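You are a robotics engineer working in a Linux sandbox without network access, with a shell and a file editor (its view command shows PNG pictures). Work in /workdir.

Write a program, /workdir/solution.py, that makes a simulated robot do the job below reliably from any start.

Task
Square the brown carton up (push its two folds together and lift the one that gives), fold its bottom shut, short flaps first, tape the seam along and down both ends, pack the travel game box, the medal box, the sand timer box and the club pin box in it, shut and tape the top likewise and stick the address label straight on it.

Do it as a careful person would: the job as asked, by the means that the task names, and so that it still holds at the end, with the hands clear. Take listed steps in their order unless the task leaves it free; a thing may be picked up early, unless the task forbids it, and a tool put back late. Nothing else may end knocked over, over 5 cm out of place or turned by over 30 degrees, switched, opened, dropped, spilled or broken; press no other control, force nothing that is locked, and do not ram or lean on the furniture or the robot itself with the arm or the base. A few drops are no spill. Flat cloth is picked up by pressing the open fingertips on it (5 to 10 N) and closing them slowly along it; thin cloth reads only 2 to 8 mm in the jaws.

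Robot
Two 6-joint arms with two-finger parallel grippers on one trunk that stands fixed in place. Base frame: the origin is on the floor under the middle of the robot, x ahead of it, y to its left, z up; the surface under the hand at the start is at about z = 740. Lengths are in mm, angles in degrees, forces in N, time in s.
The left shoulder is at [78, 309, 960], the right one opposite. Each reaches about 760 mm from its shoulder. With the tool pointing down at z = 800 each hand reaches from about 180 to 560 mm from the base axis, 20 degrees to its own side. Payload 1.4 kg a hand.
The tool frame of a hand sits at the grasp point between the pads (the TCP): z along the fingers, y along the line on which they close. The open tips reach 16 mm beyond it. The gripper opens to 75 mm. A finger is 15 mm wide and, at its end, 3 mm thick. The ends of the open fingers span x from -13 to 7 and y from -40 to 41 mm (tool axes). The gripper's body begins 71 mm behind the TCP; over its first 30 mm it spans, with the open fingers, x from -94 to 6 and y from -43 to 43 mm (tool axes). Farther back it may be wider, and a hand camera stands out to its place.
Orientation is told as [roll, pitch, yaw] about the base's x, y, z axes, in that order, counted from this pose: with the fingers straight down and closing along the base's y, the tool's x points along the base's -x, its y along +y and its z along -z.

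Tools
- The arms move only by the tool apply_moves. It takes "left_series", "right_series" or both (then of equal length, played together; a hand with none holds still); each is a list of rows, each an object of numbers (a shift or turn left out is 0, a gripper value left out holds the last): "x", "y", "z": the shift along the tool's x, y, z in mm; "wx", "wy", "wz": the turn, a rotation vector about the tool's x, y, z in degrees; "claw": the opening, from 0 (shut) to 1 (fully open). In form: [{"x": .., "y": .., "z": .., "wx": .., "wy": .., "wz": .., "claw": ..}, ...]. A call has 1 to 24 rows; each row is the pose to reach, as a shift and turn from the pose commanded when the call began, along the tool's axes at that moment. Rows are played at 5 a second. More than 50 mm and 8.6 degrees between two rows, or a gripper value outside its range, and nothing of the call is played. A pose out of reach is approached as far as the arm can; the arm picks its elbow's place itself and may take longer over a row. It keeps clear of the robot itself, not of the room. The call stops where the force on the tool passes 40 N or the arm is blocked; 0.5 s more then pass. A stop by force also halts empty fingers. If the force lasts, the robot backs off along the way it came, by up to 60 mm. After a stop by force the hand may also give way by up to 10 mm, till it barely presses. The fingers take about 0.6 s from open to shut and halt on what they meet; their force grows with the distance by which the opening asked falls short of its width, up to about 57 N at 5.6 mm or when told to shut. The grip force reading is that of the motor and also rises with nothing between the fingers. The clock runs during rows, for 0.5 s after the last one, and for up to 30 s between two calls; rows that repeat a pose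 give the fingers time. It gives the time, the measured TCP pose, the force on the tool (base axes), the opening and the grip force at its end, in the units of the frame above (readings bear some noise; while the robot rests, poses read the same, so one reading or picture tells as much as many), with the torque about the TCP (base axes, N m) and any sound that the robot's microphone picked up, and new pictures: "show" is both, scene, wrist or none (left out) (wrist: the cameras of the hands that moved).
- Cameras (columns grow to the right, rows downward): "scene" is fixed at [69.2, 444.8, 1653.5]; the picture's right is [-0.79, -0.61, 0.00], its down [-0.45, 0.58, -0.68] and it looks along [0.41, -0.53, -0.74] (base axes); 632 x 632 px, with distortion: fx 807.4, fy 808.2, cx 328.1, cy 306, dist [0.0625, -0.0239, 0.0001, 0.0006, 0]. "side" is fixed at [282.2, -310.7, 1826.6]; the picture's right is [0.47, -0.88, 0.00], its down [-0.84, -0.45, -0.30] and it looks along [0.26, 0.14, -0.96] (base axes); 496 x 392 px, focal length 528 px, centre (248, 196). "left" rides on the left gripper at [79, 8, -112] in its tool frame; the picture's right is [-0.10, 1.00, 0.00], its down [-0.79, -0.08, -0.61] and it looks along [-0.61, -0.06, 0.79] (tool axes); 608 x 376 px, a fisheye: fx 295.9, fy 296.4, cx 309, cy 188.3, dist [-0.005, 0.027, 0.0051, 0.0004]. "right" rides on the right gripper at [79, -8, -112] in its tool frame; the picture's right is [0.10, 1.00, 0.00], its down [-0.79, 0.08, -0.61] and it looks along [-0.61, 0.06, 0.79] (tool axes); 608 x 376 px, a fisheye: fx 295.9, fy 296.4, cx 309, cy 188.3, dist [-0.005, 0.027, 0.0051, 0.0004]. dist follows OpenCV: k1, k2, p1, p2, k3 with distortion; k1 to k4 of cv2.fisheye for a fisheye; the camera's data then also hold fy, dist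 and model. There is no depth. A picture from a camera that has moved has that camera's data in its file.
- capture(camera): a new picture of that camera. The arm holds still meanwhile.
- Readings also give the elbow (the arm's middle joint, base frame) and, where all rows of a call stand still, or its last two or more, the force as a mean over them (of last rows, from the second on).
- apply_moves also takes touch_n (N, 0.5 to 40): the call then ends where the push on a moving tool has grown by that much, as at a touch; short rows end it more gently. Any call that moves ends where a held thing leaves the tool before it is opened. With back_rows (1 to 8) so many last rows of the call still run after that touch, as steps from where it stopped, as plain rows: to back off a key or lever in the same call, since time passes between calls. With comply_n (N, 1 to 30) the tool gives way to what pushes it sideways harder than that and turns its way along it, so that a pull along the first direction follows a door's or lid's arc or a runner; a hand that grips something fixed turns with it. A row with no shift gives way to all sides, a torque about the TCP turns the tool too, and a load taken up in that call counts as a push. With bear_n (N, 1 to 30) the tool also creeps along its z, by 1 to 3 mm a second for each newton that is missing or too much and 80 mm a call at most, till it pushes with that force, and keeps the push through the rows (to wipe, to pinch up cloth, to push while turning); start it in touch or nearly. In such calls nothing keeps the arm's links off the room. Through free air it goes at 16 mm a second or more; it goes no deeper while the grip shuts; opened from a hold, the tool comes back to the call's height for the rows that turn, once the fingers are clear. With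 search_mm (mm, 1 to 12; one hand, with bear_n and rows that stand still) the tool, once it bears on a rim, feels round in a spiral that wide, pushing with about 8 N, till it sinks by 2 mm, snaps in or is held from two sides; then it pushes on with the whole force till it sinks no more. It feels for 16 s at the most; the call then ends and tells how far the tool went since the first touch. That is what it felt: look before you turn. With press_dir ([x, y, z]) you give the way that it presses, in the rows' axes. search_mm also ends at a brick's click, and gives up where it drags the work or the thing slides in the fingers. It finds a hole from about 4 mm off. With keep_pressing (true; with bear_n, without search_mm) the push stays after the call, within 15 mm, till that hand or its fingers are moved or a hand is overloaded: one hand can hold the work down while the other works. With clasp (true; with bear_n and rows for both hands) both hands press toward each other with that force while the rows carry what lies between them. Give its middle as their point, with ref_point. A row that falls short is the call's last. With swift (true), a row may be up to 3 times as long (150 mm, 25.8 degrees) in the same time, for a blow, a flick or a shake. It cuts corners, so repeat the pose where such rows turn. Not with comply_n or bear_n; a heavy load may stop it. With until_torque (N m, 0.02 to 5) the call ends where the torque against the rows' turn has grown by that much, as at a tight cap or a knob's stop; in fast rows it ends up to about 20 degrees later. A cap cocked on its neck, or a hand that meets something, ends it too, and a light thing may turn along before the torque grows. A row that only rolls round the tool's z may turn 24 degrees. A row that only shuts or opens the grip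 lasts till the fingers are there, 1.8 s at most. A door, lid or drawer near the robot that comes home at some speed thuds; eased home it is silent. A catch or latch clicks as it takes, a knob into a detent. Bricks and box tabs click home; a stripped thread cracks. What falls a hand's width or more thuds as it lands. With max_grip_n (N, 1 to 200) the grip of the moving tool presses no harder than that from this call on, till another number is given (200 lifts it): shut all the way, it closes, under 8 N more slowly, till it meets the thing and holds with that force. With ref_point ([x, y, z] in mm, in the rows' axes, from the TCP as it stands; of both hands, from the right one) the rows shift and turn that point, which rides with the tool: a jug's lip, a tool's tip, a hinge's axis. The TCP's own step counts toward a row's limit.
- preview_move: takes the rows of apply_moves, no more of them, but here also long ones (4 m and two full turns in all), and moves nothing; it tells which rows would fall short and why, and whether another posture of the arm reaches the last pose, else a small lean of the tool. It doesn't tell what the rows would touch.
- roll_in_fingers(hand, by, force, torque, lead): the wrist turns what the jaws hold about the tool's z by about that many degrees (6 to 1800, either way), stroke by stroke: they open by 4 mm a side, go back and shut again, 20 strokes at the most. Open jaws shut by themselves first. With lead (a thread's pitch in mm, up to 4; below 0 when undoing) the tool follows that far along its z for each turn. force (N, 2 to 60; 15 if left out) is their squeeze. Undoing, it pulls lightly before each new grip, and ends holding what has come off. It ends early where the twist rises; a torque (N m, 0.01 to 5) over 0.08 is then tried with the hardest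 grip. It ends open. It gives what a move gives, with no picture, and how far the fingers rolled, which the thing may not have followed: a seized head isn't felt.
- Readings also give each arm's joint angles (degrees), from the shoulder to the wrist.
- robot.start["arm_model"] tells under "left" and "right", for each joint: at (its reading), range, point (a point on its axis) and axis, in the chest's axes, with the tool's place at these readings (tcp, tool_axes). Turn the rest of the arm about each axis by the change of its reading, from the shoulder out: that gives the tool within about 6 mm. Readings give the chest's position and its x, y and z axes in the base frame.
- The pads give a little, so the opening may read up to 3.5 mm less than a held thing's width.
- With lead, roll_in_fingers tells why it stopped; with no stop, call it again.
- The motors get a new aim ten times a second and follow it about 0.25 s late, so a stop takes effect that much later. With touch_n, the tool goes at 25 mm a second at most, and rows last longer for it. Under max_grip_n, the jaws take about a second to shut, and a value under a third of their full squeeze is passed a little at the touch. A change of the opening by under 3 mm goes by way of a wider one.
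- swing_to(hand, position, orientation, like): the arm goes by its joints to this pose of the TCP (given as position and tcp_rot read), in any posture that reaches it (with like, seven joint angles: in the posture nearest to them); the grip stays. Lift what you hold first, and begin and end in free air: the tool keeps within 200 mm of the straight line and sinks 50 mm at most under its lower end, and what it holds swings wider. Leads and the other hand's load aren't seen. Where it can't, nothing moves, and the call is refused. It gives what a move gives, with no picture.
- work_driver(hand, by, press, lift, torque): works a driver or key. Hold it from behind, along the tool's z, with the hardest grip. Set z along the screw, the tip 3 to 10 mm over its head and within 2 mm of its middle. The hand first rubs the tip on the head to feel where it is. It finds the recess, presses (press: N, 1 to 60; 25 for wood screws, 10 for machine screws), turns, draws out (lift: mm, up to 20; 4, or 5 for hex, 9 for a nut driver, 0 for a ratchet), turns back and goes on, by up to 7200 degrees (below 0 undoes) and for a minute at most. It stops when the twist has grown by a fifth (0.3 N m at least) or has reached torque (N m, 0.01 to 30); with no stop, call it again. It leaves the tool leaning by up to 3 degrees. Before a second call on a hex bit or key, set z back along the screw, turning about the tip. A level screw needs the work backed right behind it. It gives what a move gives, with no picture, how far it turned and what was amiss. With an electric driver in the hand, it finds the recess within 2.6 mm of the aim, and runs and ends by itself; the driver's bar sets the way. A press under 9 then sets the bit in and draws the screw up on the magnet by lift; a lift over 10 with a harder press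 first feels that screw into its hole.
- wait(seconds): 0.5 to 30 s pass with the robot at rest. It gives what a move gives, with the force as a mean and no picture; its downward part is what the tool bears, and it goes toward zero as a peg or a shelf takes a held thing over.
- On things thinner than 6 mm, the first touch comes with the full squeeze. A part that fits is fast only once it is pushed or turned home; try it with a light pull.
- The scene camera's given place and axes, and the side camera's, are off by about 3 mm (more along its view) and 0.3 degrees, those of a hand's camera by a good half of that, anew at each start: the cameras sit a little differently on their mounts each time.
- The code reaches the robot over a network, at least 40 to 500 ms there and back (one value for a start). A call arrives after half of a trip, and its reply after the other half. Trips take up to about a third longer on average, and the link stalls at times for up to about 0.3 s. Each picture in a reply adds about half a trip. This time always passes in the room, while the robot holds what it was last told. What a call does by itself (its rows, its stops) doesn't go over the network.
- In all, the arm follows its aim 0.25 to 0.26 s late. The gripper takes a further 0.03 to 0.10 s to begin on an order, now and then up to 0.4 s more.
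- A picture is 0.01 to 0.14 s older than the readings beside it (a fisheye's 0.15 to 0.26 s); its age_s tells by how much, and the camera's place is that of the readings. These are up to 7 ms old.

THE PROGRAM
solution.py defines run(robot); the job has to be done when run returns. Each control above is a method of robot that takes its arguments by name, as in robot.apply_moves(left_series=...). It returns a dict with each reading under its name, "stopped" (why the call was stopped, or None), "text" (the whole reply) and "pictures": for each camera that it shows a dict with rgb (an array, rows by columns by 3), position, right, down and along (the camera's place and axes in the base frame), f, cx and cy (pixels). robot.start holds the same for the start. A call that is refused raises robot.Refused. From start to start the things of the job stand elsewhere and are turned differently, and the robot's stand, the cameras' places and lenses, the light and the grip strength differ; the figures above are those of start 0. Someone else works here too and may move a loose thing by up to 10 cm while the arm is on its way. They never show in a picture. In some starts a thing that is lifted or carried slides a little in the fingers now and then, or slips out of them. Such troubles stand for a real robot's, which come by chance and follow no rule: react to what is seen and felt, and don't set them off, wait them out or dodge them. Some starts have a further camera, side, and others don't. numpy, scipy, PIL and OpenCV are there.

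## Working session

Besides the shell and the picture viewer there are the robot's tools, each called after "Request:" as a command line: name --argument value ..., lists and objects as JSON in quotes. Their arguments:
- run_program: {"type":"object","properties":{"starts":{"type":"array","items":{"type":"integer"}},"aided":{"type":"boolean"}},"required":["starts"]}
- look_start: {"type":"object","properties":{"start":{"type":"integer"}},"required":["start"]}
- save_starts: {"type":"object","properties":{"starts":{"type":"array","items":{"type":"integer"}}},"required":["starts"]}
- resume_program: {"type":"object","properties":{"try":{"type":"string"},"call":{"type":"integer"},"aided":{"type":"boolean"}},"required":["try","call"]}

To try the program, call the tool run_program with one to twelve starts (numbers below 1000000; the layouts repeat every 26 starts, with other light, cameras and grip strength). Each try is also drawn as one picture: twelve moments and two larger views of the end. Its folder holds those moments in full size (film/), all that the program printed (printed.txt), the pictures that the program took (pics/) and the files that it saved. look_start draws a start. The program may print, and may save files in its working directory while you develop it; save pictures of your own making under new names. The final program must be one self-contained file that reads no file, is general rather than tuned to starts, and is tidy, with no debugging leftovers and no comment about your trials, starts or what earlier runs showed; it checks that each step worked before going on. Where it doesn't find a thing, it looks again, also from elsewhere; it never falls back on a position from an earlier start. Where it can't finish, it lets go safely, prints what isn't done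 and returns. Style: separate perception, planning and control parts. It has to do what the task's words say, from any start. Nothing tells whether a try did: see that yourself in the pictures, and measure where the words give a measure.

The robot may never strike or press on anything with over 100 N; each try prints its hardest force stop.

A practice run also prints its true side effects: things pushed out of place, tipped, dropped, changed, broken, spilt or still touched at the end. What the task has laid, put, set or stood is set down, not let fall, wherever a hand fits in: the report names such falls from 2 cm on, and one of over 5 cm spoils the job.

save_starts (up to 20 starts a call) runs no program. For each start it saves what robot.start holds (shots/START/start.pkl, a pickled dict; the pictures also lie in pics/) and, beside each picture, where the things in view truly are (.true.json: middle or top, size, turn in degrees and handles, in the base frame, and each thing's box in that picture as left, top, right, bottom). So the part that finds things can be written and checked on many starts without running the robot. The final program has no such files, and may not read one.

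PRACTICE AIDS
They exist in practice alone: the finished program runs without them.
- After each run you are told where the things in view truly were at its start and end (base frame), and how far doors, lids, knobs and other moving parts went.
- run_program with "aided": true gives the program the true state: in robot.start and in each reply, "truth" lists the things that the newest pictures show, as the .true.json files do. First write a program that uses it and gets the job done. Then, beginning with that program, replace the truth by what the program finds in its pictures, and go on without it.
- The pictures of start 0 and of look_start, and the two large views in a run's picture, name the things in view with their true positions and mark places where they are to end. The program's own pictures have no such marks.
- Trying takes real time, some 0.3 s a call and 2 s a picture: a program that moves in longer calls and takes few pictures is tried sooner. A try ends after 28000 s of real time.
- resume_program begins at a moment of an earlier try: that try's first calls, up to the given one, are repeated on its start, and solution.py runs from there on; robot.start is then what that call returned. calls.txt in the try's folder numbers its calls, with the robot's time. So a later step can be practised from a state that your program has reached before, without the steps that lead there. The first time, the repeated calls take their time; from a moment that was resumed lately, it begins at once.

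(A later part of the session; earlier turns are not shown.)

```bash
cd /workdir; cat p/e_strokes.py
```

```text
# =============================================================================
# PLANNING: choosing how to hold the hand
# =============================================================================
DIRECTIONS_DOWN = vec(*[(tilt, azimuth) for tilt in range(0, 91, 10)
                        for azimuth in np.linspace(0, 360, max(1, round(36 * sin(tilt))), endpoint=False)]).T
ORIENTATIONS = (axes(mix(-Z, level(DIRECTIONS_DOWN[1]), DIRECTIONS_DOWN[0]), y=level(DIRECTIONS_DOWN[1] + 90))[:, None]
                @ np.array([rotation(roll * Z) for roll in range(0, 360, 15)])).reshape(-1, 3, 3)
ROOM_WANTED, ROOM_NEEDED, MARGIN_WANTED, MARGIN_NEEDED = 14.0, 5.0, 16.0, 4.0
PARKED = vec(-15, -30, 115, 70, 90, 0)                          # joint angles that keep an arm out of the other's way
EYE, SIGHT = vec(79, 0, -112), unit(vec(-0.49, 0, 0.87))        # a hand's camera, and its clearest line of sight


def turned(axis, degrees):
    """Rotations about an axis."""
    return Rotation.from_rotvec(np.multiply.outer(degrees, axis), degrees=True).as_matrix()


def slant(R, direction):
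    """The angle between the fingers and a direction."""
    return np.degrees(np.arccos(np.clip(R[..., 2] @ direction, -1, 1)))


def reach(p, R, point=TIP, force=0 * Z):
    """The aim that brings a point of the tool to p."""
    return Aim(pose(p - (R * point[..., None, :]).sum(-1), R), np.asarray(force, float), point)


def touch(p, R, way, force=0.0):
    """The aim at which the fingertips touch a surface at p, and press it this way."""
    return reach(p, R, TIP + np.clip(6 * way @ R, -1, 1) * vec(5.5, 3, 0), force * way)


def working_shape(hand, opening):
    """The hand's shape for a stroke: toward their tips, the fingers may come ever nearer to things."""
    fingers = np.vstack(finger_points(opening))
    fingers[:, 3] = -np.maximum(0, ROOM_WANTED - 0.2 * (TIP[2] - fingers[:, 2]))
    return np.vstack([fingers, palm_balls(hand, opening)])


Choice = namedtuple("Choice", "index cost arm")


def choose(hand, stages, cost, opening=0.0, other_arm=(), needed=ROOM_NEEDED):
    """The cheapest of many ways to do a stroke, allowing for joint limits and for room.

    Each stage is an aim, which holds one pose for each way, and the boxes that are about then. The result also has
    the arm's balls at each stage, and other_arm is the same of the other arm.
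    """
    q = joint_angles(hand, np.stack([aim.T for aim, _ in stages], 1))
    margin = joint_margin(q).min(1)
    cost = np.where(margin > MARGIN_NEEDED, cost + 1.5 * np.maximum(0, MARGIN_WANTED - margin), np.inf)
    order, shape = np.argsort(cost)[:np.isfinite(cost).sum()], working_shape(hand, opening)
    best, least = None, np.inf
    for first in range(0, len(order), 60):
        ways = order[first:first + 60]
        room = np.full(len(ways), ROOM_WANTED)
        for k, (_, boxes) in enumerate(stages):
            open_ = (room > needed) & (cost[ways] + 3 * (ROOM_WANTED - room) < least)
            ways, room = ways[open_], room[open_]
            if len(ways):
                room = np.minimum(room, room_of(hand, q[ways, k], shape, boxes, other_arm[k % len(other_arm)] if len(other_arm) else ()))
        for way, total in zip(ways, np.where(room > needed, cost[ways] + 3 * (ROOM_WANTED - room), np.inf)):
            best, least = (way, total) if total < least else (best, least)
    if best is None:
        raise Trouble(f"the {hand} hand has no room or no reach")
    #D LAST.append((hand, int(least), int(margin[best]), int(min(room_of(hand, q[best, k][None], shape, b, other_arm[k % len(other_arm)] if len(other_arm) else ())[0] for k, (_, b) in enumerate(stages)))))
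    return Choice(best, least, whole_arm(hand, q[best], hand_balls(hand, opening)))


def cheapest(options, plan, enough=None):
    """The option whose plan costs least, and that plan. The search may end once there are enough plans."""
    plans, trouble = [], Trouble("there is no way to do it")
    for option in options:
        try:
            plans.append((option, plan(option)))
        except Trouble as failure:
            trouble = failure
        if len(plans) == enough:
            break
    if not plans:
        raise trouble
    return min(plans, key=lambda pair: pair[1].cost)


#D LAST = []
def viewpoint(hand, target, way, span, near, boxes, other_arm):
    """An aim from which a hand's camera sees the target from about this far and this way, near some joint angles."""
    R = ORIENTATIONS[ORIENTATIONS @ SIGHT @ way > cos(50)]
    R, spans = np.concatenate([R] * 3), np.repeat(span * vec(0.85, 1, 1.2), len(R))
    aim = Aim(pose(target - spans[:, None] * (R @ SIGHT) - R @ EYE, R))
    cost = (60 * (1 - R @ SIGHT @ way) + np.abs(spans / span - 1) * 30
            + np.nan_to_num(norm((joint_angles(hand, aim.T) - near) * JOINT_WEIGHT)) / 25)
    wide = [box._replace(half=box.half + 30) for box in boxes if box is not TRUNK] + [TRUNK]
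    return Aim(aim.T[choose(hand, [(aim, wide)], cost, FULL_OPENING, [other_arm], needed=12).index])


# =============================================================================
# PLANNING: strokes on the carton
# =============================================================================
TABLE_FRICTION = 0.27
PAD_SLANT = 31.0                                                # at a greater slant, a fingertip touches with its slippery side


def apart(one, other):
    """How far a thing's rim is from where it is at another place."""
    return norm((one.centre - other.centre)[:2]) + 2.5 * abs(wrap(one.yaw - other.yaw))


def between(start, goal, share):
    """The carton part of the way from one place on the table to another."""
    x, y, _ = (1 - share) * start.centre + share * goal.centre
    return start.at(x, y, start.yaw + share * wrap(goal.yaw - start.yaw))


class Slide:
    """Two fingertips press on the carton's top and draw it over the table."""

    def __init__(self, carton, goal, boxes):
        if carton.flat:
            line = level(90 - wrap(goal.yaw - carton.yaw) / 2 - carton.yaw)
            spot, self.force, self.above = 85 * line, 3.5, 40.0
        elif carton.lying:
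            spot, self.force, self.above = -85 * X, 1.5, 35.0
        else:
            springy = min(carton.angles[wall, UPPER] for wall in LONG) < 85
            spot, self.force, self.above = vec(-80, 22, 0), 7.0 if springy else 3.0, 65.0 if springy else 35.0
        self.spots = {hand: SIDE[hand] * spot + (carton.top - carton.centre[2]) * Z for hand in HANDS}
        places = [between(carton, goal, share) for share in (0, 0.5, 1)]
        self.R, arm = {}, ()
        for hand in HANDS:
            R = ORIENTATIONS[slant(ORIENTATIONS, -Z) < 41]
            stages = [(self.aim(hand, place, R=R).off(up * Z), boxes) for place in places for up in (0, self.above)]
            cost = 25 * (slant(R, -Z) > PAD_SLANT) + np.abs(slant(R, -Z) - 20) / 3 + 15 * SIDE[hand] * R[:, 1, 2]
            choice = choose(hand, stages, cost, other_arm=arm)
            self.R[hand], arm = R[choice.index], choice.arm

    def aim(self, hand, carton, before=None, R=None):
        aim = touch(apply(carton.T, self.spots[hand]), self.R[hand] if R is None else R, -Z, self.force)
        if before is None:
            return aim
        way = unit(apply(carton.T, self.spots[hand]) - apply(before.T, self.spots[hand]))
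        return aim.pressing(aim.force + TABLE_FRICTION * (self.force + 0.5) * way)


class Dragging:
    """One hand pinches an upright flap from above and draws the standing carton over the table."""

    OPENING, BITE, ABOVE = 44.0, 24.0, 46.0

    def __init__(self, carton, goal, walls, boxes, hands=HANDS, other_arm=()):
        options = grid(range(-50, 51, 10), (-1, 1), (-30, 0, 30))
        places = [between(carton, goal, share) for share in (0, 0.5, 1)]

        def plan(option):
            hand, self.wall = option
            stages = [(self.aim(place, up, options), boxes + [box for name, box in zip(place.panels(), place.boxes()) if name != (self.wall, UPPER)])
                      for place in places for up in (0, self.ABOVE)]
            cost = np.abs(options[0]) / 6 + np.abs(options[2]) / 10 + 10 * (self.wall in SHORT)
            return choose(hand, stages, cost, self.OPENING, other_arm)

        (self.hand, self.wall), choice = cheapest(itertools.product(hands, walls), plan)
        self.style, self.arm = [option[choice.index] for option in options], choice.arm

    def aim(self, carton, up=0.0, style=None):
        lean, flip, aside = style or self.style
        p, out, inward = carton.flap_point(self.wall, carton.angles[self.wall, UPPER], FLAP - self.BITE)
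        R = turned(inward, lean) @ axes(-out, y=np.multiply.outer(flip, inward))
        return reach(p + BOARD / 2 * inward + up * Z + np.multiply.outer(aside, np.cross(out, inward)), R)


class Squaring:
    """The left fingers stop the fold that lies on the table; the right ones push the other fold and lift it.

    The flat carton gives only to a push right on the folds' lines, so the push begins with the fingertips' corners.
    """

    OPEN, BACKED, OVER = 40, 100, 140
    FORCES = vec(2, 7, 20, 30, 40, 50, 60, 72, 86), vec(12, 16, 16, 13, 11, 9, 7.5, 6, 5)

    def __init__(self, carton, boxes):
        lean, flip = grid(range(-20, 51, 5), (-1, 1))
        self.style, self.cost, arm = {}, 0.0, ()
        for hand in ("right", "left"):
            skews = (2, 45, 90, self.BACKED) + ((self.OVER,) if hand == "right" else ())
            stages = [(self.aim(hand, carton, skew, style=(lean, flip)), boxes + carton.skewed(skew).boxes()) for skew in skews]
            stages.append((stages[0][0].off(40 * Z - 16 * SIDE[hand] * carton.T[:3, 0]), boxes))
            choice = choose(hand, stages, np.abs(lean) / 2, other_arm=arm)
            self.style[hand], arm = (lean[choice.index], flip[choice.index]), choice.arm
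            self.cost += choice.cost

    @staticmethod
    def folds(carton, skew):
        """The inner corners of the left fold and of the right one."""
        corner = vec(LENGTH / 2 + WIDTH / 2 * cos(skew), 0, WIDTH / 2 * sin(skew))
        return apply(carton.skewed(skew).T, [-corner, corner])

    def aim(self, hand, carton, skew, share=1.0, style=None):
        """The aim at this skew, with a share of the force that it takes."""
        lean, flip = style or self.style[hand]
        along, (low, high) = carton.T[:3, 0], self.folds(carton, skew)
        way = unit(low - high)
        force = share * np.interp(skew, *self.FORCES) * way
        tilt = np.interp(skew, (40, 80), (33, 48)) if hand == "left" else np.interp(skew, (12, 40, 90), (25, 0, -25))
        R = turned(along, lean) @ axes(mix(-Z, SIDE[hand] * along, tilt), y=np.multiply.outer(flip, along))
        if hand == "left":
            foot = touch(low - 4 * along - BOARD * Z, R, -Z)
            return foot.pressing(-force * [1, 1, 0] * (skew <= 90) - 3 * Z)
        onto_cheek = np.interp(skew, (20, 45), (0, 1))
        point = TIP - 1.5 * X - 7 * onto_cheek * Z - (3 + 2 * onto_cheek) * np.multiply.outer(flip, Y)
        if skew > 90:
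            return reach(high + along + 3 * Z, R, point, share * (-0.7 * along - np.interp(skew, (100, 115), (4.5, 3)) * Z))
        return reach(high - (BOARD * onto_cheek - 3) * way, R, point, force + share * np.interp(skew, (2, 7, 20, 30), (0, 0.5, 0.5, -1)) * Z)


def rolling(carton, goal):
    """The carton on its way to a goal: lifted, moved while it rolls with its near side going up, and set down."""
    places, lift = [], 20.0
    for share in np.linspace(0, 1, 13):
        T = between(carton, goal, share).T @ pose(R=rotation(-90 * share * X))
        lowest = min(box.T[2, 3] - np.abs(box.T[2, :3]) @ box.half for box in carton.changed(T=T).boxes())
        places.append(carton.changed(T=shifted(T, (TABLE + lift - lowest) * Z)))
    return [carton, *places, carton.changed(T=shifted(places[-1].T, -lift * Z))]


class Clasping:
    """The hands clasp the carton by its short walls: two left fingertips steer it, the shut right ones are a pivot.

    Unless tape keeps the carton square, the left fingertips lie along the wall's width, which does.
    """

    FORCE = 6.0

    def __init__(self, carton, goal, boxes, taped=False):
        path = rolling(carton, goal)
        places = [path[0], *path[1:-1:4], path[-1]]
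        self.opening = {"left": 62.0 if taped else 72.0, "right": 0.0}
        self.R, self.cost, arm = {}, 0.0, ()
        for hand in ("right", "left"):
            if hand == "left":
                spin, tilt = grid(range(0, 360, 15), range(-30, 31, 10))
                line, astray = mix(Y, Z, spin), np.abs(wrap(spin - 90 * carton.lying, 180))
                R = axes(mix(X, np.cross(X, line), tilt), y=line)
                cost = np.abs(tilt) / 6 + (astray / 8 if taped else np.where(astray < 50, astray / 4, np.inf))
            else:
                R = rotation(90 * Y) @ ORIENTATIONS[slant(ORIENTATIONS, -Z) < PAD_SLANT]
                cost = slant(R, -X) / 4
            stages = [(self.aim(hand, place, R=R), boxes + place.boxes()) for place in places]
            stages += [(self.aim(hand, place, back=30, R=R), boxes) for place in (path[0], path[-1])]
            choice = choose(hand, stages, cost, self.opening[hand], arm)
            self.R[hand], arm = R[choice.index], choice.arm
            self.cost += choice.cost

    def aim(self, hand, carton, share=0.0, back=0.0, lifted=False, R=None):
        frame = carton.T[:3, :3] if hand == "left" else rotation(carton.yaw * Z)
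        way = SIDE[hand] * carton.T[:3, 0]
        aim = touch(carton.centre - (HALF_LENGTH + back) * way, frame @ (self.R[hand] if R is None else R), way)
        return aim.pressing(share * self.FORCE * way + 0.5 * Z * lifted)


class Folding:
    """One hand folds a flap while the other backs the carton from the opposite side.

    One of them, the fork, uses both open fingertips so that the carton cannot swing round. It folds last.
    """

    RADIUS = 61.0

    def __init__(self, carton, walls, boxes):
        self.wall = dict(zip(HANDS, walls))
        self.fork, self.torque, self.last = ("left", 290.0, 100) if walls == SHORT else ("right", 430.0, 90)
        self.opening = {self.fork: FULL_OPENING, OTHER[self.fork]: 0.0}
        self.backing_height = {self.fork: 25.0 if carton.angles[self.wall[self.fork], UPPER] < 12 else -12.0, OTHER[self.fork]: -12.0}
        self.style, arm = {}, ()
        for hand in (self.fork, OTHER[self.fork]):
            def stages(style, *moments):
                return [(self.aim(hand, carton, angle, radius, back=back, style=style),
                         boxes + carton.folded([self.wall[hand]], angle).boxes()) for angle, radius, back in moments]

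            inward = carton.flap_point(self.wall[hand], 0, 0)[2]
            tilt, flip = grid(range(30, 71, 5), (-1, 1))
            R = axes(mix(-Z, inward, tilt), y=np.multiply.outer(flip, np.cross(Z, inward)))
            R = R if hand == self.fork else ORIENTATIONS[slant(ORIENTATIONS, inward) < 95]
            cost = np.abs(slant(R, inward) - 42) / 3 + np.abs(slant(R, -Z) - 48) / 3
            ending = stages((R, 0 * R[:, 0]), (self.last, None, 0), (75, None, 0))
            last = R[choose(hand, ending, cost, self.opening[hand], arm[:1]).index]
            turns = rotation_vector(last.T @ R)
            cost = np.abs(slant(R, inward) - 40) / 2 + norm(turns) / 4
            moments = (0, None, 0), (0, None, 25), (30, None, 0), (55, None, 0), (0, self.backing_height[hand], 0)
            choice = choose(hand, stages((last, turns), *moments), cost, self.opening[hand], arm)
            self.style[hand], arm = (last, turns[choice.index]), [choice.arm[4]] * 4 + [choice.arm[3]]

    def aim(self, hand, carton, angle, radius=None, force=0.0, back=0.0, style=None):
        last, turn = style or self.style[hand]
        R = last @ Rotation.from_rotvec(turn * np.interp(angle, (25, 80), (1, 0)), degrees=True).as_matrix()
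        p, _, way = carton.flap_point(self.wall[hand], angle, radius or self.RADIUS)
        return touch(p - back * way, R, way, force)

    def aims(self, pusher, carton, angle, share=0.0, back=0.0):
        force, backer = share * self.torque / self.RADIUS, OTHER[pusher]
        return {pusher: self.aim(pusher, carton, angle, force=force, back=back),
                backer: self.aim(backer, carton, 0, self.backing_height[backer], 0.9 * force * max(0, cos(angle)), back)}


class Creasing:
    """The fingers straddle a short wall, take its flap down and pinch it toward the wall, so that it stays folded."""

    WIDE, NARROW, DEPTH, ABOVE = 64.0, 14.0, 36.0, 64.0

    def __init__(self, carton, wall, boxes):
        self.wall = wall
        options = grid(range(-40, 41, 5), (-1, 1), range(-40, 41, 10))
        about = boxes + [box for name, box in zip(carton.panels(), carton.boxes()) if name not in (wall, (wall, UPPER))]
        stages = [(self.aim(carton, height, self.WIDE, 8, style=options), about) for height in (-self.DEPTH, self.ABOVE)]
        cost = np.abs(options[0]) / 4 + np.abs(options[2]) / 4
        self.hand, choice = cheapest(HANDS, lambda hand: choose(hand, stages, cost, self.WIDE))
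        self.style = [option[choice.index] for option in options]

    def aim(self, carton, height, opening, gap=0.0, force=0.0, style=None):
        """The aim with the tips at this height over the hinge and the outer finger this gap from the wall."""
        lean, flip, aside = style or self.style
        hinge, _, inward = carton.flap_point(self.wall, 0, 0)
        R = turned(inward, lean) @ axes(-Z, y=np.multiply.outer(flip, inward))
        p = hinge + height * Z + (opening / 2 - gap) * inward + np.multiply.outer(aside, carton.T[:3, 1])
        return reach(p, R, force=-force * Z)


class Holding:
    """The left hand keeps the lid down and the carton in its place for taping."""

    def __init__(self, carton, boxes):
        tilt, flip = grid(range(30, 66, 5), (-1, 1))
        R = axes(mix(-Z, carton.T[:3, 0], tilt), y=np.multiply.outer(flip, carton.T[:3, 1]))
        stages = [(self.across(carton, up, R=R), boxes + carton.folded(WALLS, 90).boxes()) for up in (0, 70)]
        self.R = R[choose("left", stages, np.abs(tilt - 47) / 2, FULL_OPENING).index]

    def across(self, carton, up=0.0, force=0.0, R=None):
        """A fingertip on each long flap, near the end at which the tape arrives last."""
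        return touch(lid_point(carton, -75, 0, up), self.R if R is None else R, -Z, force)

    def plan_aside(self, carton, boxes, gun_arm):
        R = ORIENTATIONS[(slant(ORIENTATIONS, -Z) > 35) & (slant(ORIENTATIONS, -Z) < 81)]
        index, *spots = grid(range(len(R)), (-20, 10, 40), (56,))
        R = R[index.astype(int)]
        stages = [(self.aside(carton, up, style=(R, *spots)), boxes + carton.folded(WALLS, 90).boxes()) for up in (0, 25)]
        cost = slant(R, -Z) / 10 + np.abs(spots[0]) / 10
        i = choose("left", stages, cost, other_arm=[gun_arm], needed=3).index
        self.style = R[i], *[spot[i] for spot in spots]

    def aside(self, carton, up=0.0, force=0.0, style=None):
        """The shut fingertips on the far flap, beside the tape's way."""
        R, along, across = style or self.style
        return touch(lid_point(carton, along, across, up), R, -Z, force)


def lid_point(carton, along, across, up=0.0):
    offset = np.multiply.outer(along, carton.T[:3, 0]) + np.multiply.outer(across, carton.T[:3, 1])
    return vec(*carton.centre[:2], carton.lid + up) + offset


def roller_aim(carton, grasp, along, up, lean, force=(0.0, 0.0)):
    """The aim that puts the roller of the held gun over the seam. Along and force are counted toward the left.

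    With no lean the gun hangs straight down; with a lean its handle trails.
    """
    way = -carton.T[:3, 0]
    x, y = -mix(Z, way, lean), mix(-way, Z, lean)
    R = np.column_stack([x, y, np.cross(x, y)]) @ grasp[:3, :3]
    return reach(lid_point(carton, -along, 0, up), R, apply(inv(grasp), Gun.ROLLER), force[0] * way + force[1] * Z)
```

```bash
cd /workdir; cat p/f_placing.py p/d_planning.py
```

```text
# =============================================================================
# PLANNING: picking and placing
# =============================================================================
TAPING_GRASP = pose([-55, -17, -3], axes(mix(-Z, X, 30), y=-Y))
Grasps = namedtuple("Grasps", "T cost width")                   # poses of the tool in a thing's frame
Goals = namedtuple("Goals", "paths cost")                       # for each goal, a thing's poses on its way down
Transfer = namedtuple("Transfer", "hand grasp width path cost")


def grasps_of(thing):
    """From above, leaning about the line on which the fingers close; the gun by its handle, close to its weight."""
    if isinstance(thing, Gun):
        lean, flip = grid(range(20, 51, 5), (-1, 1))
        T = pose([-50, -17, -3], axes(mix(-Z, X, lean), y=np.multiply.outer(flip, Y)))
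        return Grasps(T, np.abs(lean - 28) / 5, np.full(len(T), Gun.HANDLE_WIDTH))
    turn, lean, offset = grid((0, 90, 180, 270), range(-55, 56, 5), (-0.3, -0.15, 0, 0.15, 0.3))
    width, length = thing.size[np.int32(turn % 180 == 0)], thing.size[np.int32(turn % 180 != 0)]
    tips = (offset * (length - 30) + 8 * sin(lean))[:, None] * level(turn) + (thing.size[2] / 2 - 16) * Z
    T = reach(tips, axes(mix(-Z, level(turn), lean), y=level(turn + 90))).T
    cost = np.abs(lean) / 6 + np.abs(offset) * 10 + np.maximum(0, width - 53) * 2
    return Grasps(T[width < 62], cost[width < 62], width[width < 62])


def body(thing):
    """Balls that stand for a thing, in its own frame."""
    if isinstance(thing, Gun):
        return Gun.BALLS
    radius = max(thing.parts()[0].half[2], 8.0)
    x, y = grid(*[np.linspace(-h, h, int(h / 9) + 2) for h in thing.parts()[0].half[:2] - radius + 3])
    return np.column_stack([x, y, 0 * x, 0 * x + radius])


def onto_table(places, cost):
    return Goals(np.stack([shifted(places, 45 * Z), places], 1), cost)


def transfer(thing, goals, boxes, hands=HANDS, grasps=None, needed=ROOM_NEEDED):
    """How one hand best takes a thing to one of the goals. A thing with no pose may lie anywhere."""
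    grasps = grasps or grasps_of(thing)
    lifts = [] if thing.T is None else [thing.T, shifted(thing.T, 45 * Z)]

    def plan(option):
        hand, width = option
        reachable = grasps.width == width
        for T in lifts:
            reachable &= joint_margin(joint_angles(hand, T @ grasps.T)) > MARGIN_NEEDED
        k, g = (index.astype(int) for index in grid(np.flatnonzero(reachable), range(len(goals.paths))))
        if not len(k):
            raise Trouble(f"the {hand} hand has no reach")
        stages = [(Aim(T @ grasps.T[k]), boxes) for T in lifts + list(np.swapaxes(goals.paths[g], 0, 1))[::-1]]
        choice = choose(hand, stages, grasps.cost[k] + goals.cost[g], width + 8, needed=needed)
        return Transfer(hand, grasps.T[k[choice.index]], width, goals.paths[g[choice.index]], choice.cost)

    return cheapest(itertools.product(hands, set(grasps.width)), plan)[1]


def free_places(thing, xs, ys, yaws, table, boxes, room):
    """Level poses at which a thing would lie on bare table, clear of some boxes."""
    x, y, yaw = grid(xs, ys, yaws)
    T = pose(np.column_stack([x, y, 0 * x + thing.centre[2]]), turned(Z, yaw))
    balls = placed(T, body(thing))
    rim = balls[..., :3] + (balls[..., 3:] + 12) * unit(balls[..., :3] - T[:, None, :3, 3])
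    return T[table.holds(rim) & (room_to_boxes(balls, [box for box in boxes if box is not TABLE_TOP]) > room)]


def suited(places, hand, grasp, opening, boxes, count):
    """Of some places, those at which a hand can use a grasp with the most ease."""
    q = joint_angles(hand, places @ grasp)
    margin = np.minimum(joint_margin(q), joint_margin(joint_angles(hand, shifted(places @ grasp, 70 * Z))))
    places, q, margin = (values[margin > MARGIN_NEEDED + 4] for values in (places, q, margin))
    if not len(places):
        raise Trouble("there is no free place in reach")
    room = room_of(hand, q, working_shape(hand, opening), [box for box in boxes if box is not TABLE_TOP])
    cost = np.maximum(0, 25 - margin) + 3 * np.maximum(0, ROOM_WANTED - room)
    best = np.argsort(cost)[:count]
    return places[best], cost[best]


def parking(item, table, boxes, keep_out):
    """A transfer that takes an item out of the way."""
    places = free_places(item, range(260, 600, 25), range(-50, 420, 25), range(0, 180, 30), table, boxes + keep_out, 28)
    cost = norm(places[:, :2, 3] - [390, 130]) / 15
    return transfer(item, onto_table(places[np.argsort(cost)[:80]], np.sort(cost)[:80]), boxes)


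def turning_gun(gun, table, boxes, keep_out):
    """A transfer that lays the gun so that the right hand can take it for taping."""
    places = free_places(gun, range(380, 620, 30), range(-720, -400, 25), range(10, 100, 8), table, boxes + keep_out, 20)
    places, cost = suited(places, "right", TAPING_GRASP, 50, boxes, 150)
    cost = cost + distance(places, gun.T) / 40 + angle_between(places, gun.T) / 10
    return transfer(gun, onto_table(places, cost), boxes, ["right"])


def homing(gun, home, boxes):
    """A transfer that lays the gun at its own place, or close to it."""
    x, y, yaw = grid((-15, 0, 15), (-15, 0, 15), (-8, 0, 8))
    places = home.T @ pose(np.column_stack([x, y, 0 * x]), turned(Z, yaw))
    return transfer(gun, onto_table(places, np.hypot(x, y) / 3 + np.abs(yaw) / 2), boxes, ["right"])


# Where each item goes: what it lies on, and its place across the carton. All keep to the middle of its length,
# out of the short flaps' way.
SLOTS = {"travel game box": (None, 31.0), "medal box": ("travel game box", 34.0),
         "sand timer box": (None, -30.0), "club pin box": ("sand timer box", -30.0)}


def into_carton(item, carton, packed):
    """Goals in an item's slot. The hand comes down in the middle and swings the item out toward the long wall."""
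    below, across = SLOTS[item.name]
    floor = TABLE + 2 * BOARD
    if below in packed:
        floor = packed[below].centre[2] + packed[below].size[2] / 2
        across += np.clip(apply(inv(carton.T), packed[below].centre)[1] - SLOTS[below][1], -12, 12)
    along, inset, tilt = grid((0, 4, 8), (0, 3, 6), (0, 5, 10, 14))
    side, rise = np.sign(across), floor + item.size[2] / 2 + item.size[1] / 2 * sin(tilt)
    over = carton.lid + FLAP + 12 - floor
    path = []
    for up, share, ease in ((over, 0, 8), (0.7 * over, 0, 0), (0.43 * over, 0.45, 0), (0.19 * over, 0.9, 0), (0, 1, 0)):
        p = lid_point(carton, along, (across - side * inset) * share) * [1, 1, 0] + np.multiply.outer(rise + up, Z)
        path.append(pose(p, carton.T[:3, :3] @ turned(X, side * tilt * share + ease)))
    return Goals(np.stack(path, 1), along / 2 + 2.2 * inset + tilt / 2)


def packing(item, carton, packed, table, boxes):
    """The transfer that packs an item, or else one that lays it where a hand can take it for that; and which it is."""
    goals, grasps = into_carton(item, carton, packed), grasps_of(item)
    grasps = Grasps(*(field[grasps.width == item.size[1]] for field in grasps))
    about = boxes + carton.boxes()
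    ideal = transfer(item.changed(T=None), goals, about, grasps=grasps, needed=0)
    try:
        direct = transfer(item, goals, about, grasps=grasps, needed=0)
        if direct.cost < ideal.cost + 14:
            return direct, True
    except Trouble:
        pass
    places = free_places(item, range(240, 560, 20), range(-420, 200, 20), range(0, 360, 15), table, about, 25)
    places, cost = suited(places[places[:, 1, 3] > min(item.centre[1], 0) - 120], ideal.hand, ideal.grasp, 75, about, 120)
    return transfer(item, onto_table(places, cost), about), False


class Labelling:
    """The left hand takes the label by its free end and lays it on the near flap; the right one presses it on."""

    BITE, OPENING, ACROSS = 16.0, 22.0, -40.0

    def __init__(self, label, carton, boxes):
        options = grid(range(-40, 41, 10), range(15, 36, 5), (-1, 1))
        about = boxes + carton.boxes()
        stages = [(self.take(label.T, back, options), about) for back in (0, 45)]
        stages += [(self.take(shifted(label.T, 60 * Z), 30, options), about), (self.lay(carton, 8, style=options), about)]
        choice = choose("left", stages, np.abs(options[0]) / 2 + np.abs(options[1] - 20), self.OPENING, needed=2)
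        self.style = [option[choice.index] for option in options]
        R = ORIENTATIONS[slant(ORIENTATIONS, -Z) < 51]
        stages = [(self.press(carton, along, 0, up, R=R), about) for along, up in ((30, 0), (30, 40))]
        self.R = R[choose("right", stages, np.abs(slant(R, -Z) - 20) / 3, other_arm=choice.arm[3:]).index]

    def take(self, T, back=0.0, style=None, steeper=0.0):
        """The aim at which the fingers have the free end of a label at T between them, or are back from there."""
        swing, pitch, flip = style or self.style
        R = axes(mix(level(swing), -Z, pitch), y=np.multiply.outer(flip, Z))
        R = T[:3, :3] @ rotation(steeper * Y) @ R
        return reach(apply(T, [self.BITE - Label.HALF[0] - back, 0, 0]), R)

    def goal(self, carton):
        return pose(lid_point(carton, 0, self.ACROSS), carton.T[:3, :3])

    def lay(self, carton, up, back=0.0, style=None):
        return self.take(shifted(self.goal(carton), up * Z), back, style, steeper=15)

    def press(self, carton, along, across, up=0.0, force=0.0, R=None):
        return touch(apply(self.goal(carton), [along, across, up]), self.R if R is None else R, -Z, force)


# =============================================================================
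# PLANNING: where to work
# =============================================================================
def zone(carton, left, right, near, far, height=200.0):
    """A box on the table that reaches this far from the carton's middle."""
    middle = pose([(right - left) / 2, (far - near) / 2, 0])
    return Box(on_table(*carton.centre[:2], TABLE, carton.yaw) @ middle, vec((left + right) / 2, (near + far) / 2, height))


def room_between(zones, boxes):
    """How far some zones are from the things that stand on the table."""
    x, y = grid(np.linspace(-1, 1, 17), np.linspace(-1, 1, 13))
    points = np.vstack([apply(T, np.column_stack([x, y, 0 * x]) * half + 15 * Z) for T, half, _ in zones])
    return room_to_boxes(np.column_stack([points, 0 * points[:, 0]]), [box for box in boxes if box is not TABLE_TOP])


def work_zone(place):
    return zone(place, 165, 175, 128, 128)


def work_place(carton, label, table, boxes):
    """The standing carton at a place where all the work on it is in reach."""
    x, y, yaw = grid(range(390, 481, 10), range(-290, -139, 15), (-62, -57, -52))
    standing = carton.skewed(90).rolled()
    for i in np.argsort(np.hypot(1.3 * (x - 415), y + 170) + 3 * np.abs(yaw + 57)):
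        place = standing.at(x[i], y[i], yaw[i])
        if x[i] > table.edge + 88 and room_between([zone(place, 120, 120, 115, 115)], boxes) > 5:
            upright = place.folded(WALLS, 90, LOWER).resting()
            try:
                Labelling(label, upright.folded(WALLS, 90), boxes)
                for stage in (place, upright):
                    Folding(stage.folded(SHORT, 90), LONG, boxes)
                    Folding(stage, SHORT, boxes)
                return place
            except Trouble:
                continue
    raise Trouble("there is no room to work")


def turning_place(place, table, boxes):
    """The standing carton close to the work place, where the hands can roll it in any of its ways."""
    dx, dy, yaw = grid(range(0, 61, 15), range(-45, 46, 15), (-85, -90, -95))

    def plan(i):
        spot = place.at(place.centre[0] + dx[i], place.centre[1] + dy[i], yaw[i])
        if room_between([turning_zone(spot)], boxes) < 5:
            raise Trouble("there is no room to turn the carton")
        shut = spot.folded(WALLS, 90)
        plans = [Clasping(stage, spot, boxes, taped=True) for stage in (shut, shut.rolled())] + [Clasping(spot.rolled(), spot, boxes)]
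        Slide(place.folded(WALLS, 90), spot, boxes)
        return Choice(spot, max(clasping.cost for clasping in plans) + effort[i] / 5, ())

    effort = np.hypot(dx, dy) + 2 * np.abs(yaw + 90)
    return cheapest(np.argsort(effort), plan, enough=4)[1].index


def turning_zone(spot):
    return zone(spot, 135, 135, 130, 130)


def squaring_zones(carton, flat, spot):
    """What the carton and the fingers pass over on the way to the squaring place, there, and on to the turning place."""
    shares = np.linspace(0, 1, 5)
    return ([zone(between(carton, flat, share), 188, 188, 126, 126) for share in shares[1:]] + [zone(flat, 300, 205, 126, 126)]
            + [zone(between(flat.skewed(90), spot, share), 115, 115, 135, 135) for share in shares])


def squaring_place(carton, spot, table, boxes):
    """The flat carton where it can be squared up: where it lies, if that will do, or else as near as may be."""
    dx, dy, yaw = grid(range(-140, 61, 20), range(-120, 161, 20), (carton.yaw, -100, -94, -88, -82))
    effort = np.hypot(dx, dy) + 2 * np.abs(wrap(yaw - carton.yaw))
    effort[effort < 30] *= 20
    for i in np.argsort(effort):
        flat = carton.at(carton.centre[0] + dx[i], carton.centre[1] + dy[i], yaw[i])
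        if not -104 < flat.yaw < -72 or Squaring.folds(flat, 2)[:, 0].min() < table.edge + 70:
            continue
        if room_between(squaring_zones(carton, flat, spot)[4 * (effort[i] == 0):], boxes) < 4:
            continue
        try:
            if Clasping(flat.skewed(90), spot, boxes).cost + Squaring(flat, boxes).cost < (50 if effort[i] else 75):
                return flat
        except Trouble:
            continue
    raise Trouble("there is no room to square the carton")


# =============================================================================
# PLANNING: ways through free air
# =============================================================================
class Aim(namedtuple("Aim", "T force point", defaults=[np.zeros(3), TIP])):
    """A true pose of the tool, and the force that it is to put on the world at a point of its own."""

    def toward(self, other, share):
        return Aim(blend(self.T, other.T, share), self.force + share * (other.force - self.force),
                   self.point + share * (other.point - self.point))

    def pressing(self, force):
        return self._replace(force=np.asarray(force, float))

    def off(self, shift):
        """This aim shifted, with no force."""
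        return Aim(shifted(self.T, shift), point=self.point)


JOINT_WEIGHT = vec(7, 7, 5, 4, 3, 1.7)                          # about the mm that a degree of each joint moves


def route(hand, start, goal, shape, boxes, other_arm, wanted=22.0):
    """Joint angles from start to goal whose straight connections keep clear of the boxes and the other arm."""
    def room(q):
        return room_of(hand, q, shape, boxes, other_arm)

    def length(step):
        return norm(step * JOINT_WEIGHT)

    ends = np.array([start, goal])
    room_at_ends = room(ends)

    def free(a, b):
        q = np.linspace(a, b, int(length(b - a) / 20) + 2)
        needed = np.minimum(wanted, (room_at_ends - 1 + 0.1 * length(q[:, None] - ends)).min(1))
        return all(np.all(room(q[k::4]) >= needed[k::4]) for k in range(min(4, len(q))))

    def straightened(path):
        path = [q for a, b in zip(path, path[1:]) for q in np.linspace(a, b, 3, endpoint=False)] + [goal]
        short, k = [start], 0
        while k < len(path) - 1:
            k = next((j for j in range(len(path) - 1, k + 1, -1) if free(path[k], path[j])), k + 1)
            short.append(path[k])
        return short

    if free(start, goal):
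        return [start, goal]
    random = np.random.default_rng(0)
    trees = [[start]], [[goal]]
    for i in range(3000):
        mine, theirs = trees[i % 2], trees[1 - i % 2]
        q = mine[random.integers(len(mine))][-1] + random.normal(size=6) * random.choice([12, 30, 60, 110]) / JOINT_WEIGHT
        if joint_margin(q) < 3:
            continue
        stem, other = (min(tree, key=lambda branch: length(branch[-1] - q)) for tree in (mine, theirs))
        if free(stem[-1], q):
            mine.append(stem + [q])
            if free(q, other[-1]):
                return straightened(straightened((stem + [q] + other[::-1])[::1 if i % 2 == 0 else -1]))
    raise Trouble(f"the {hand} arm finds no free way")
```

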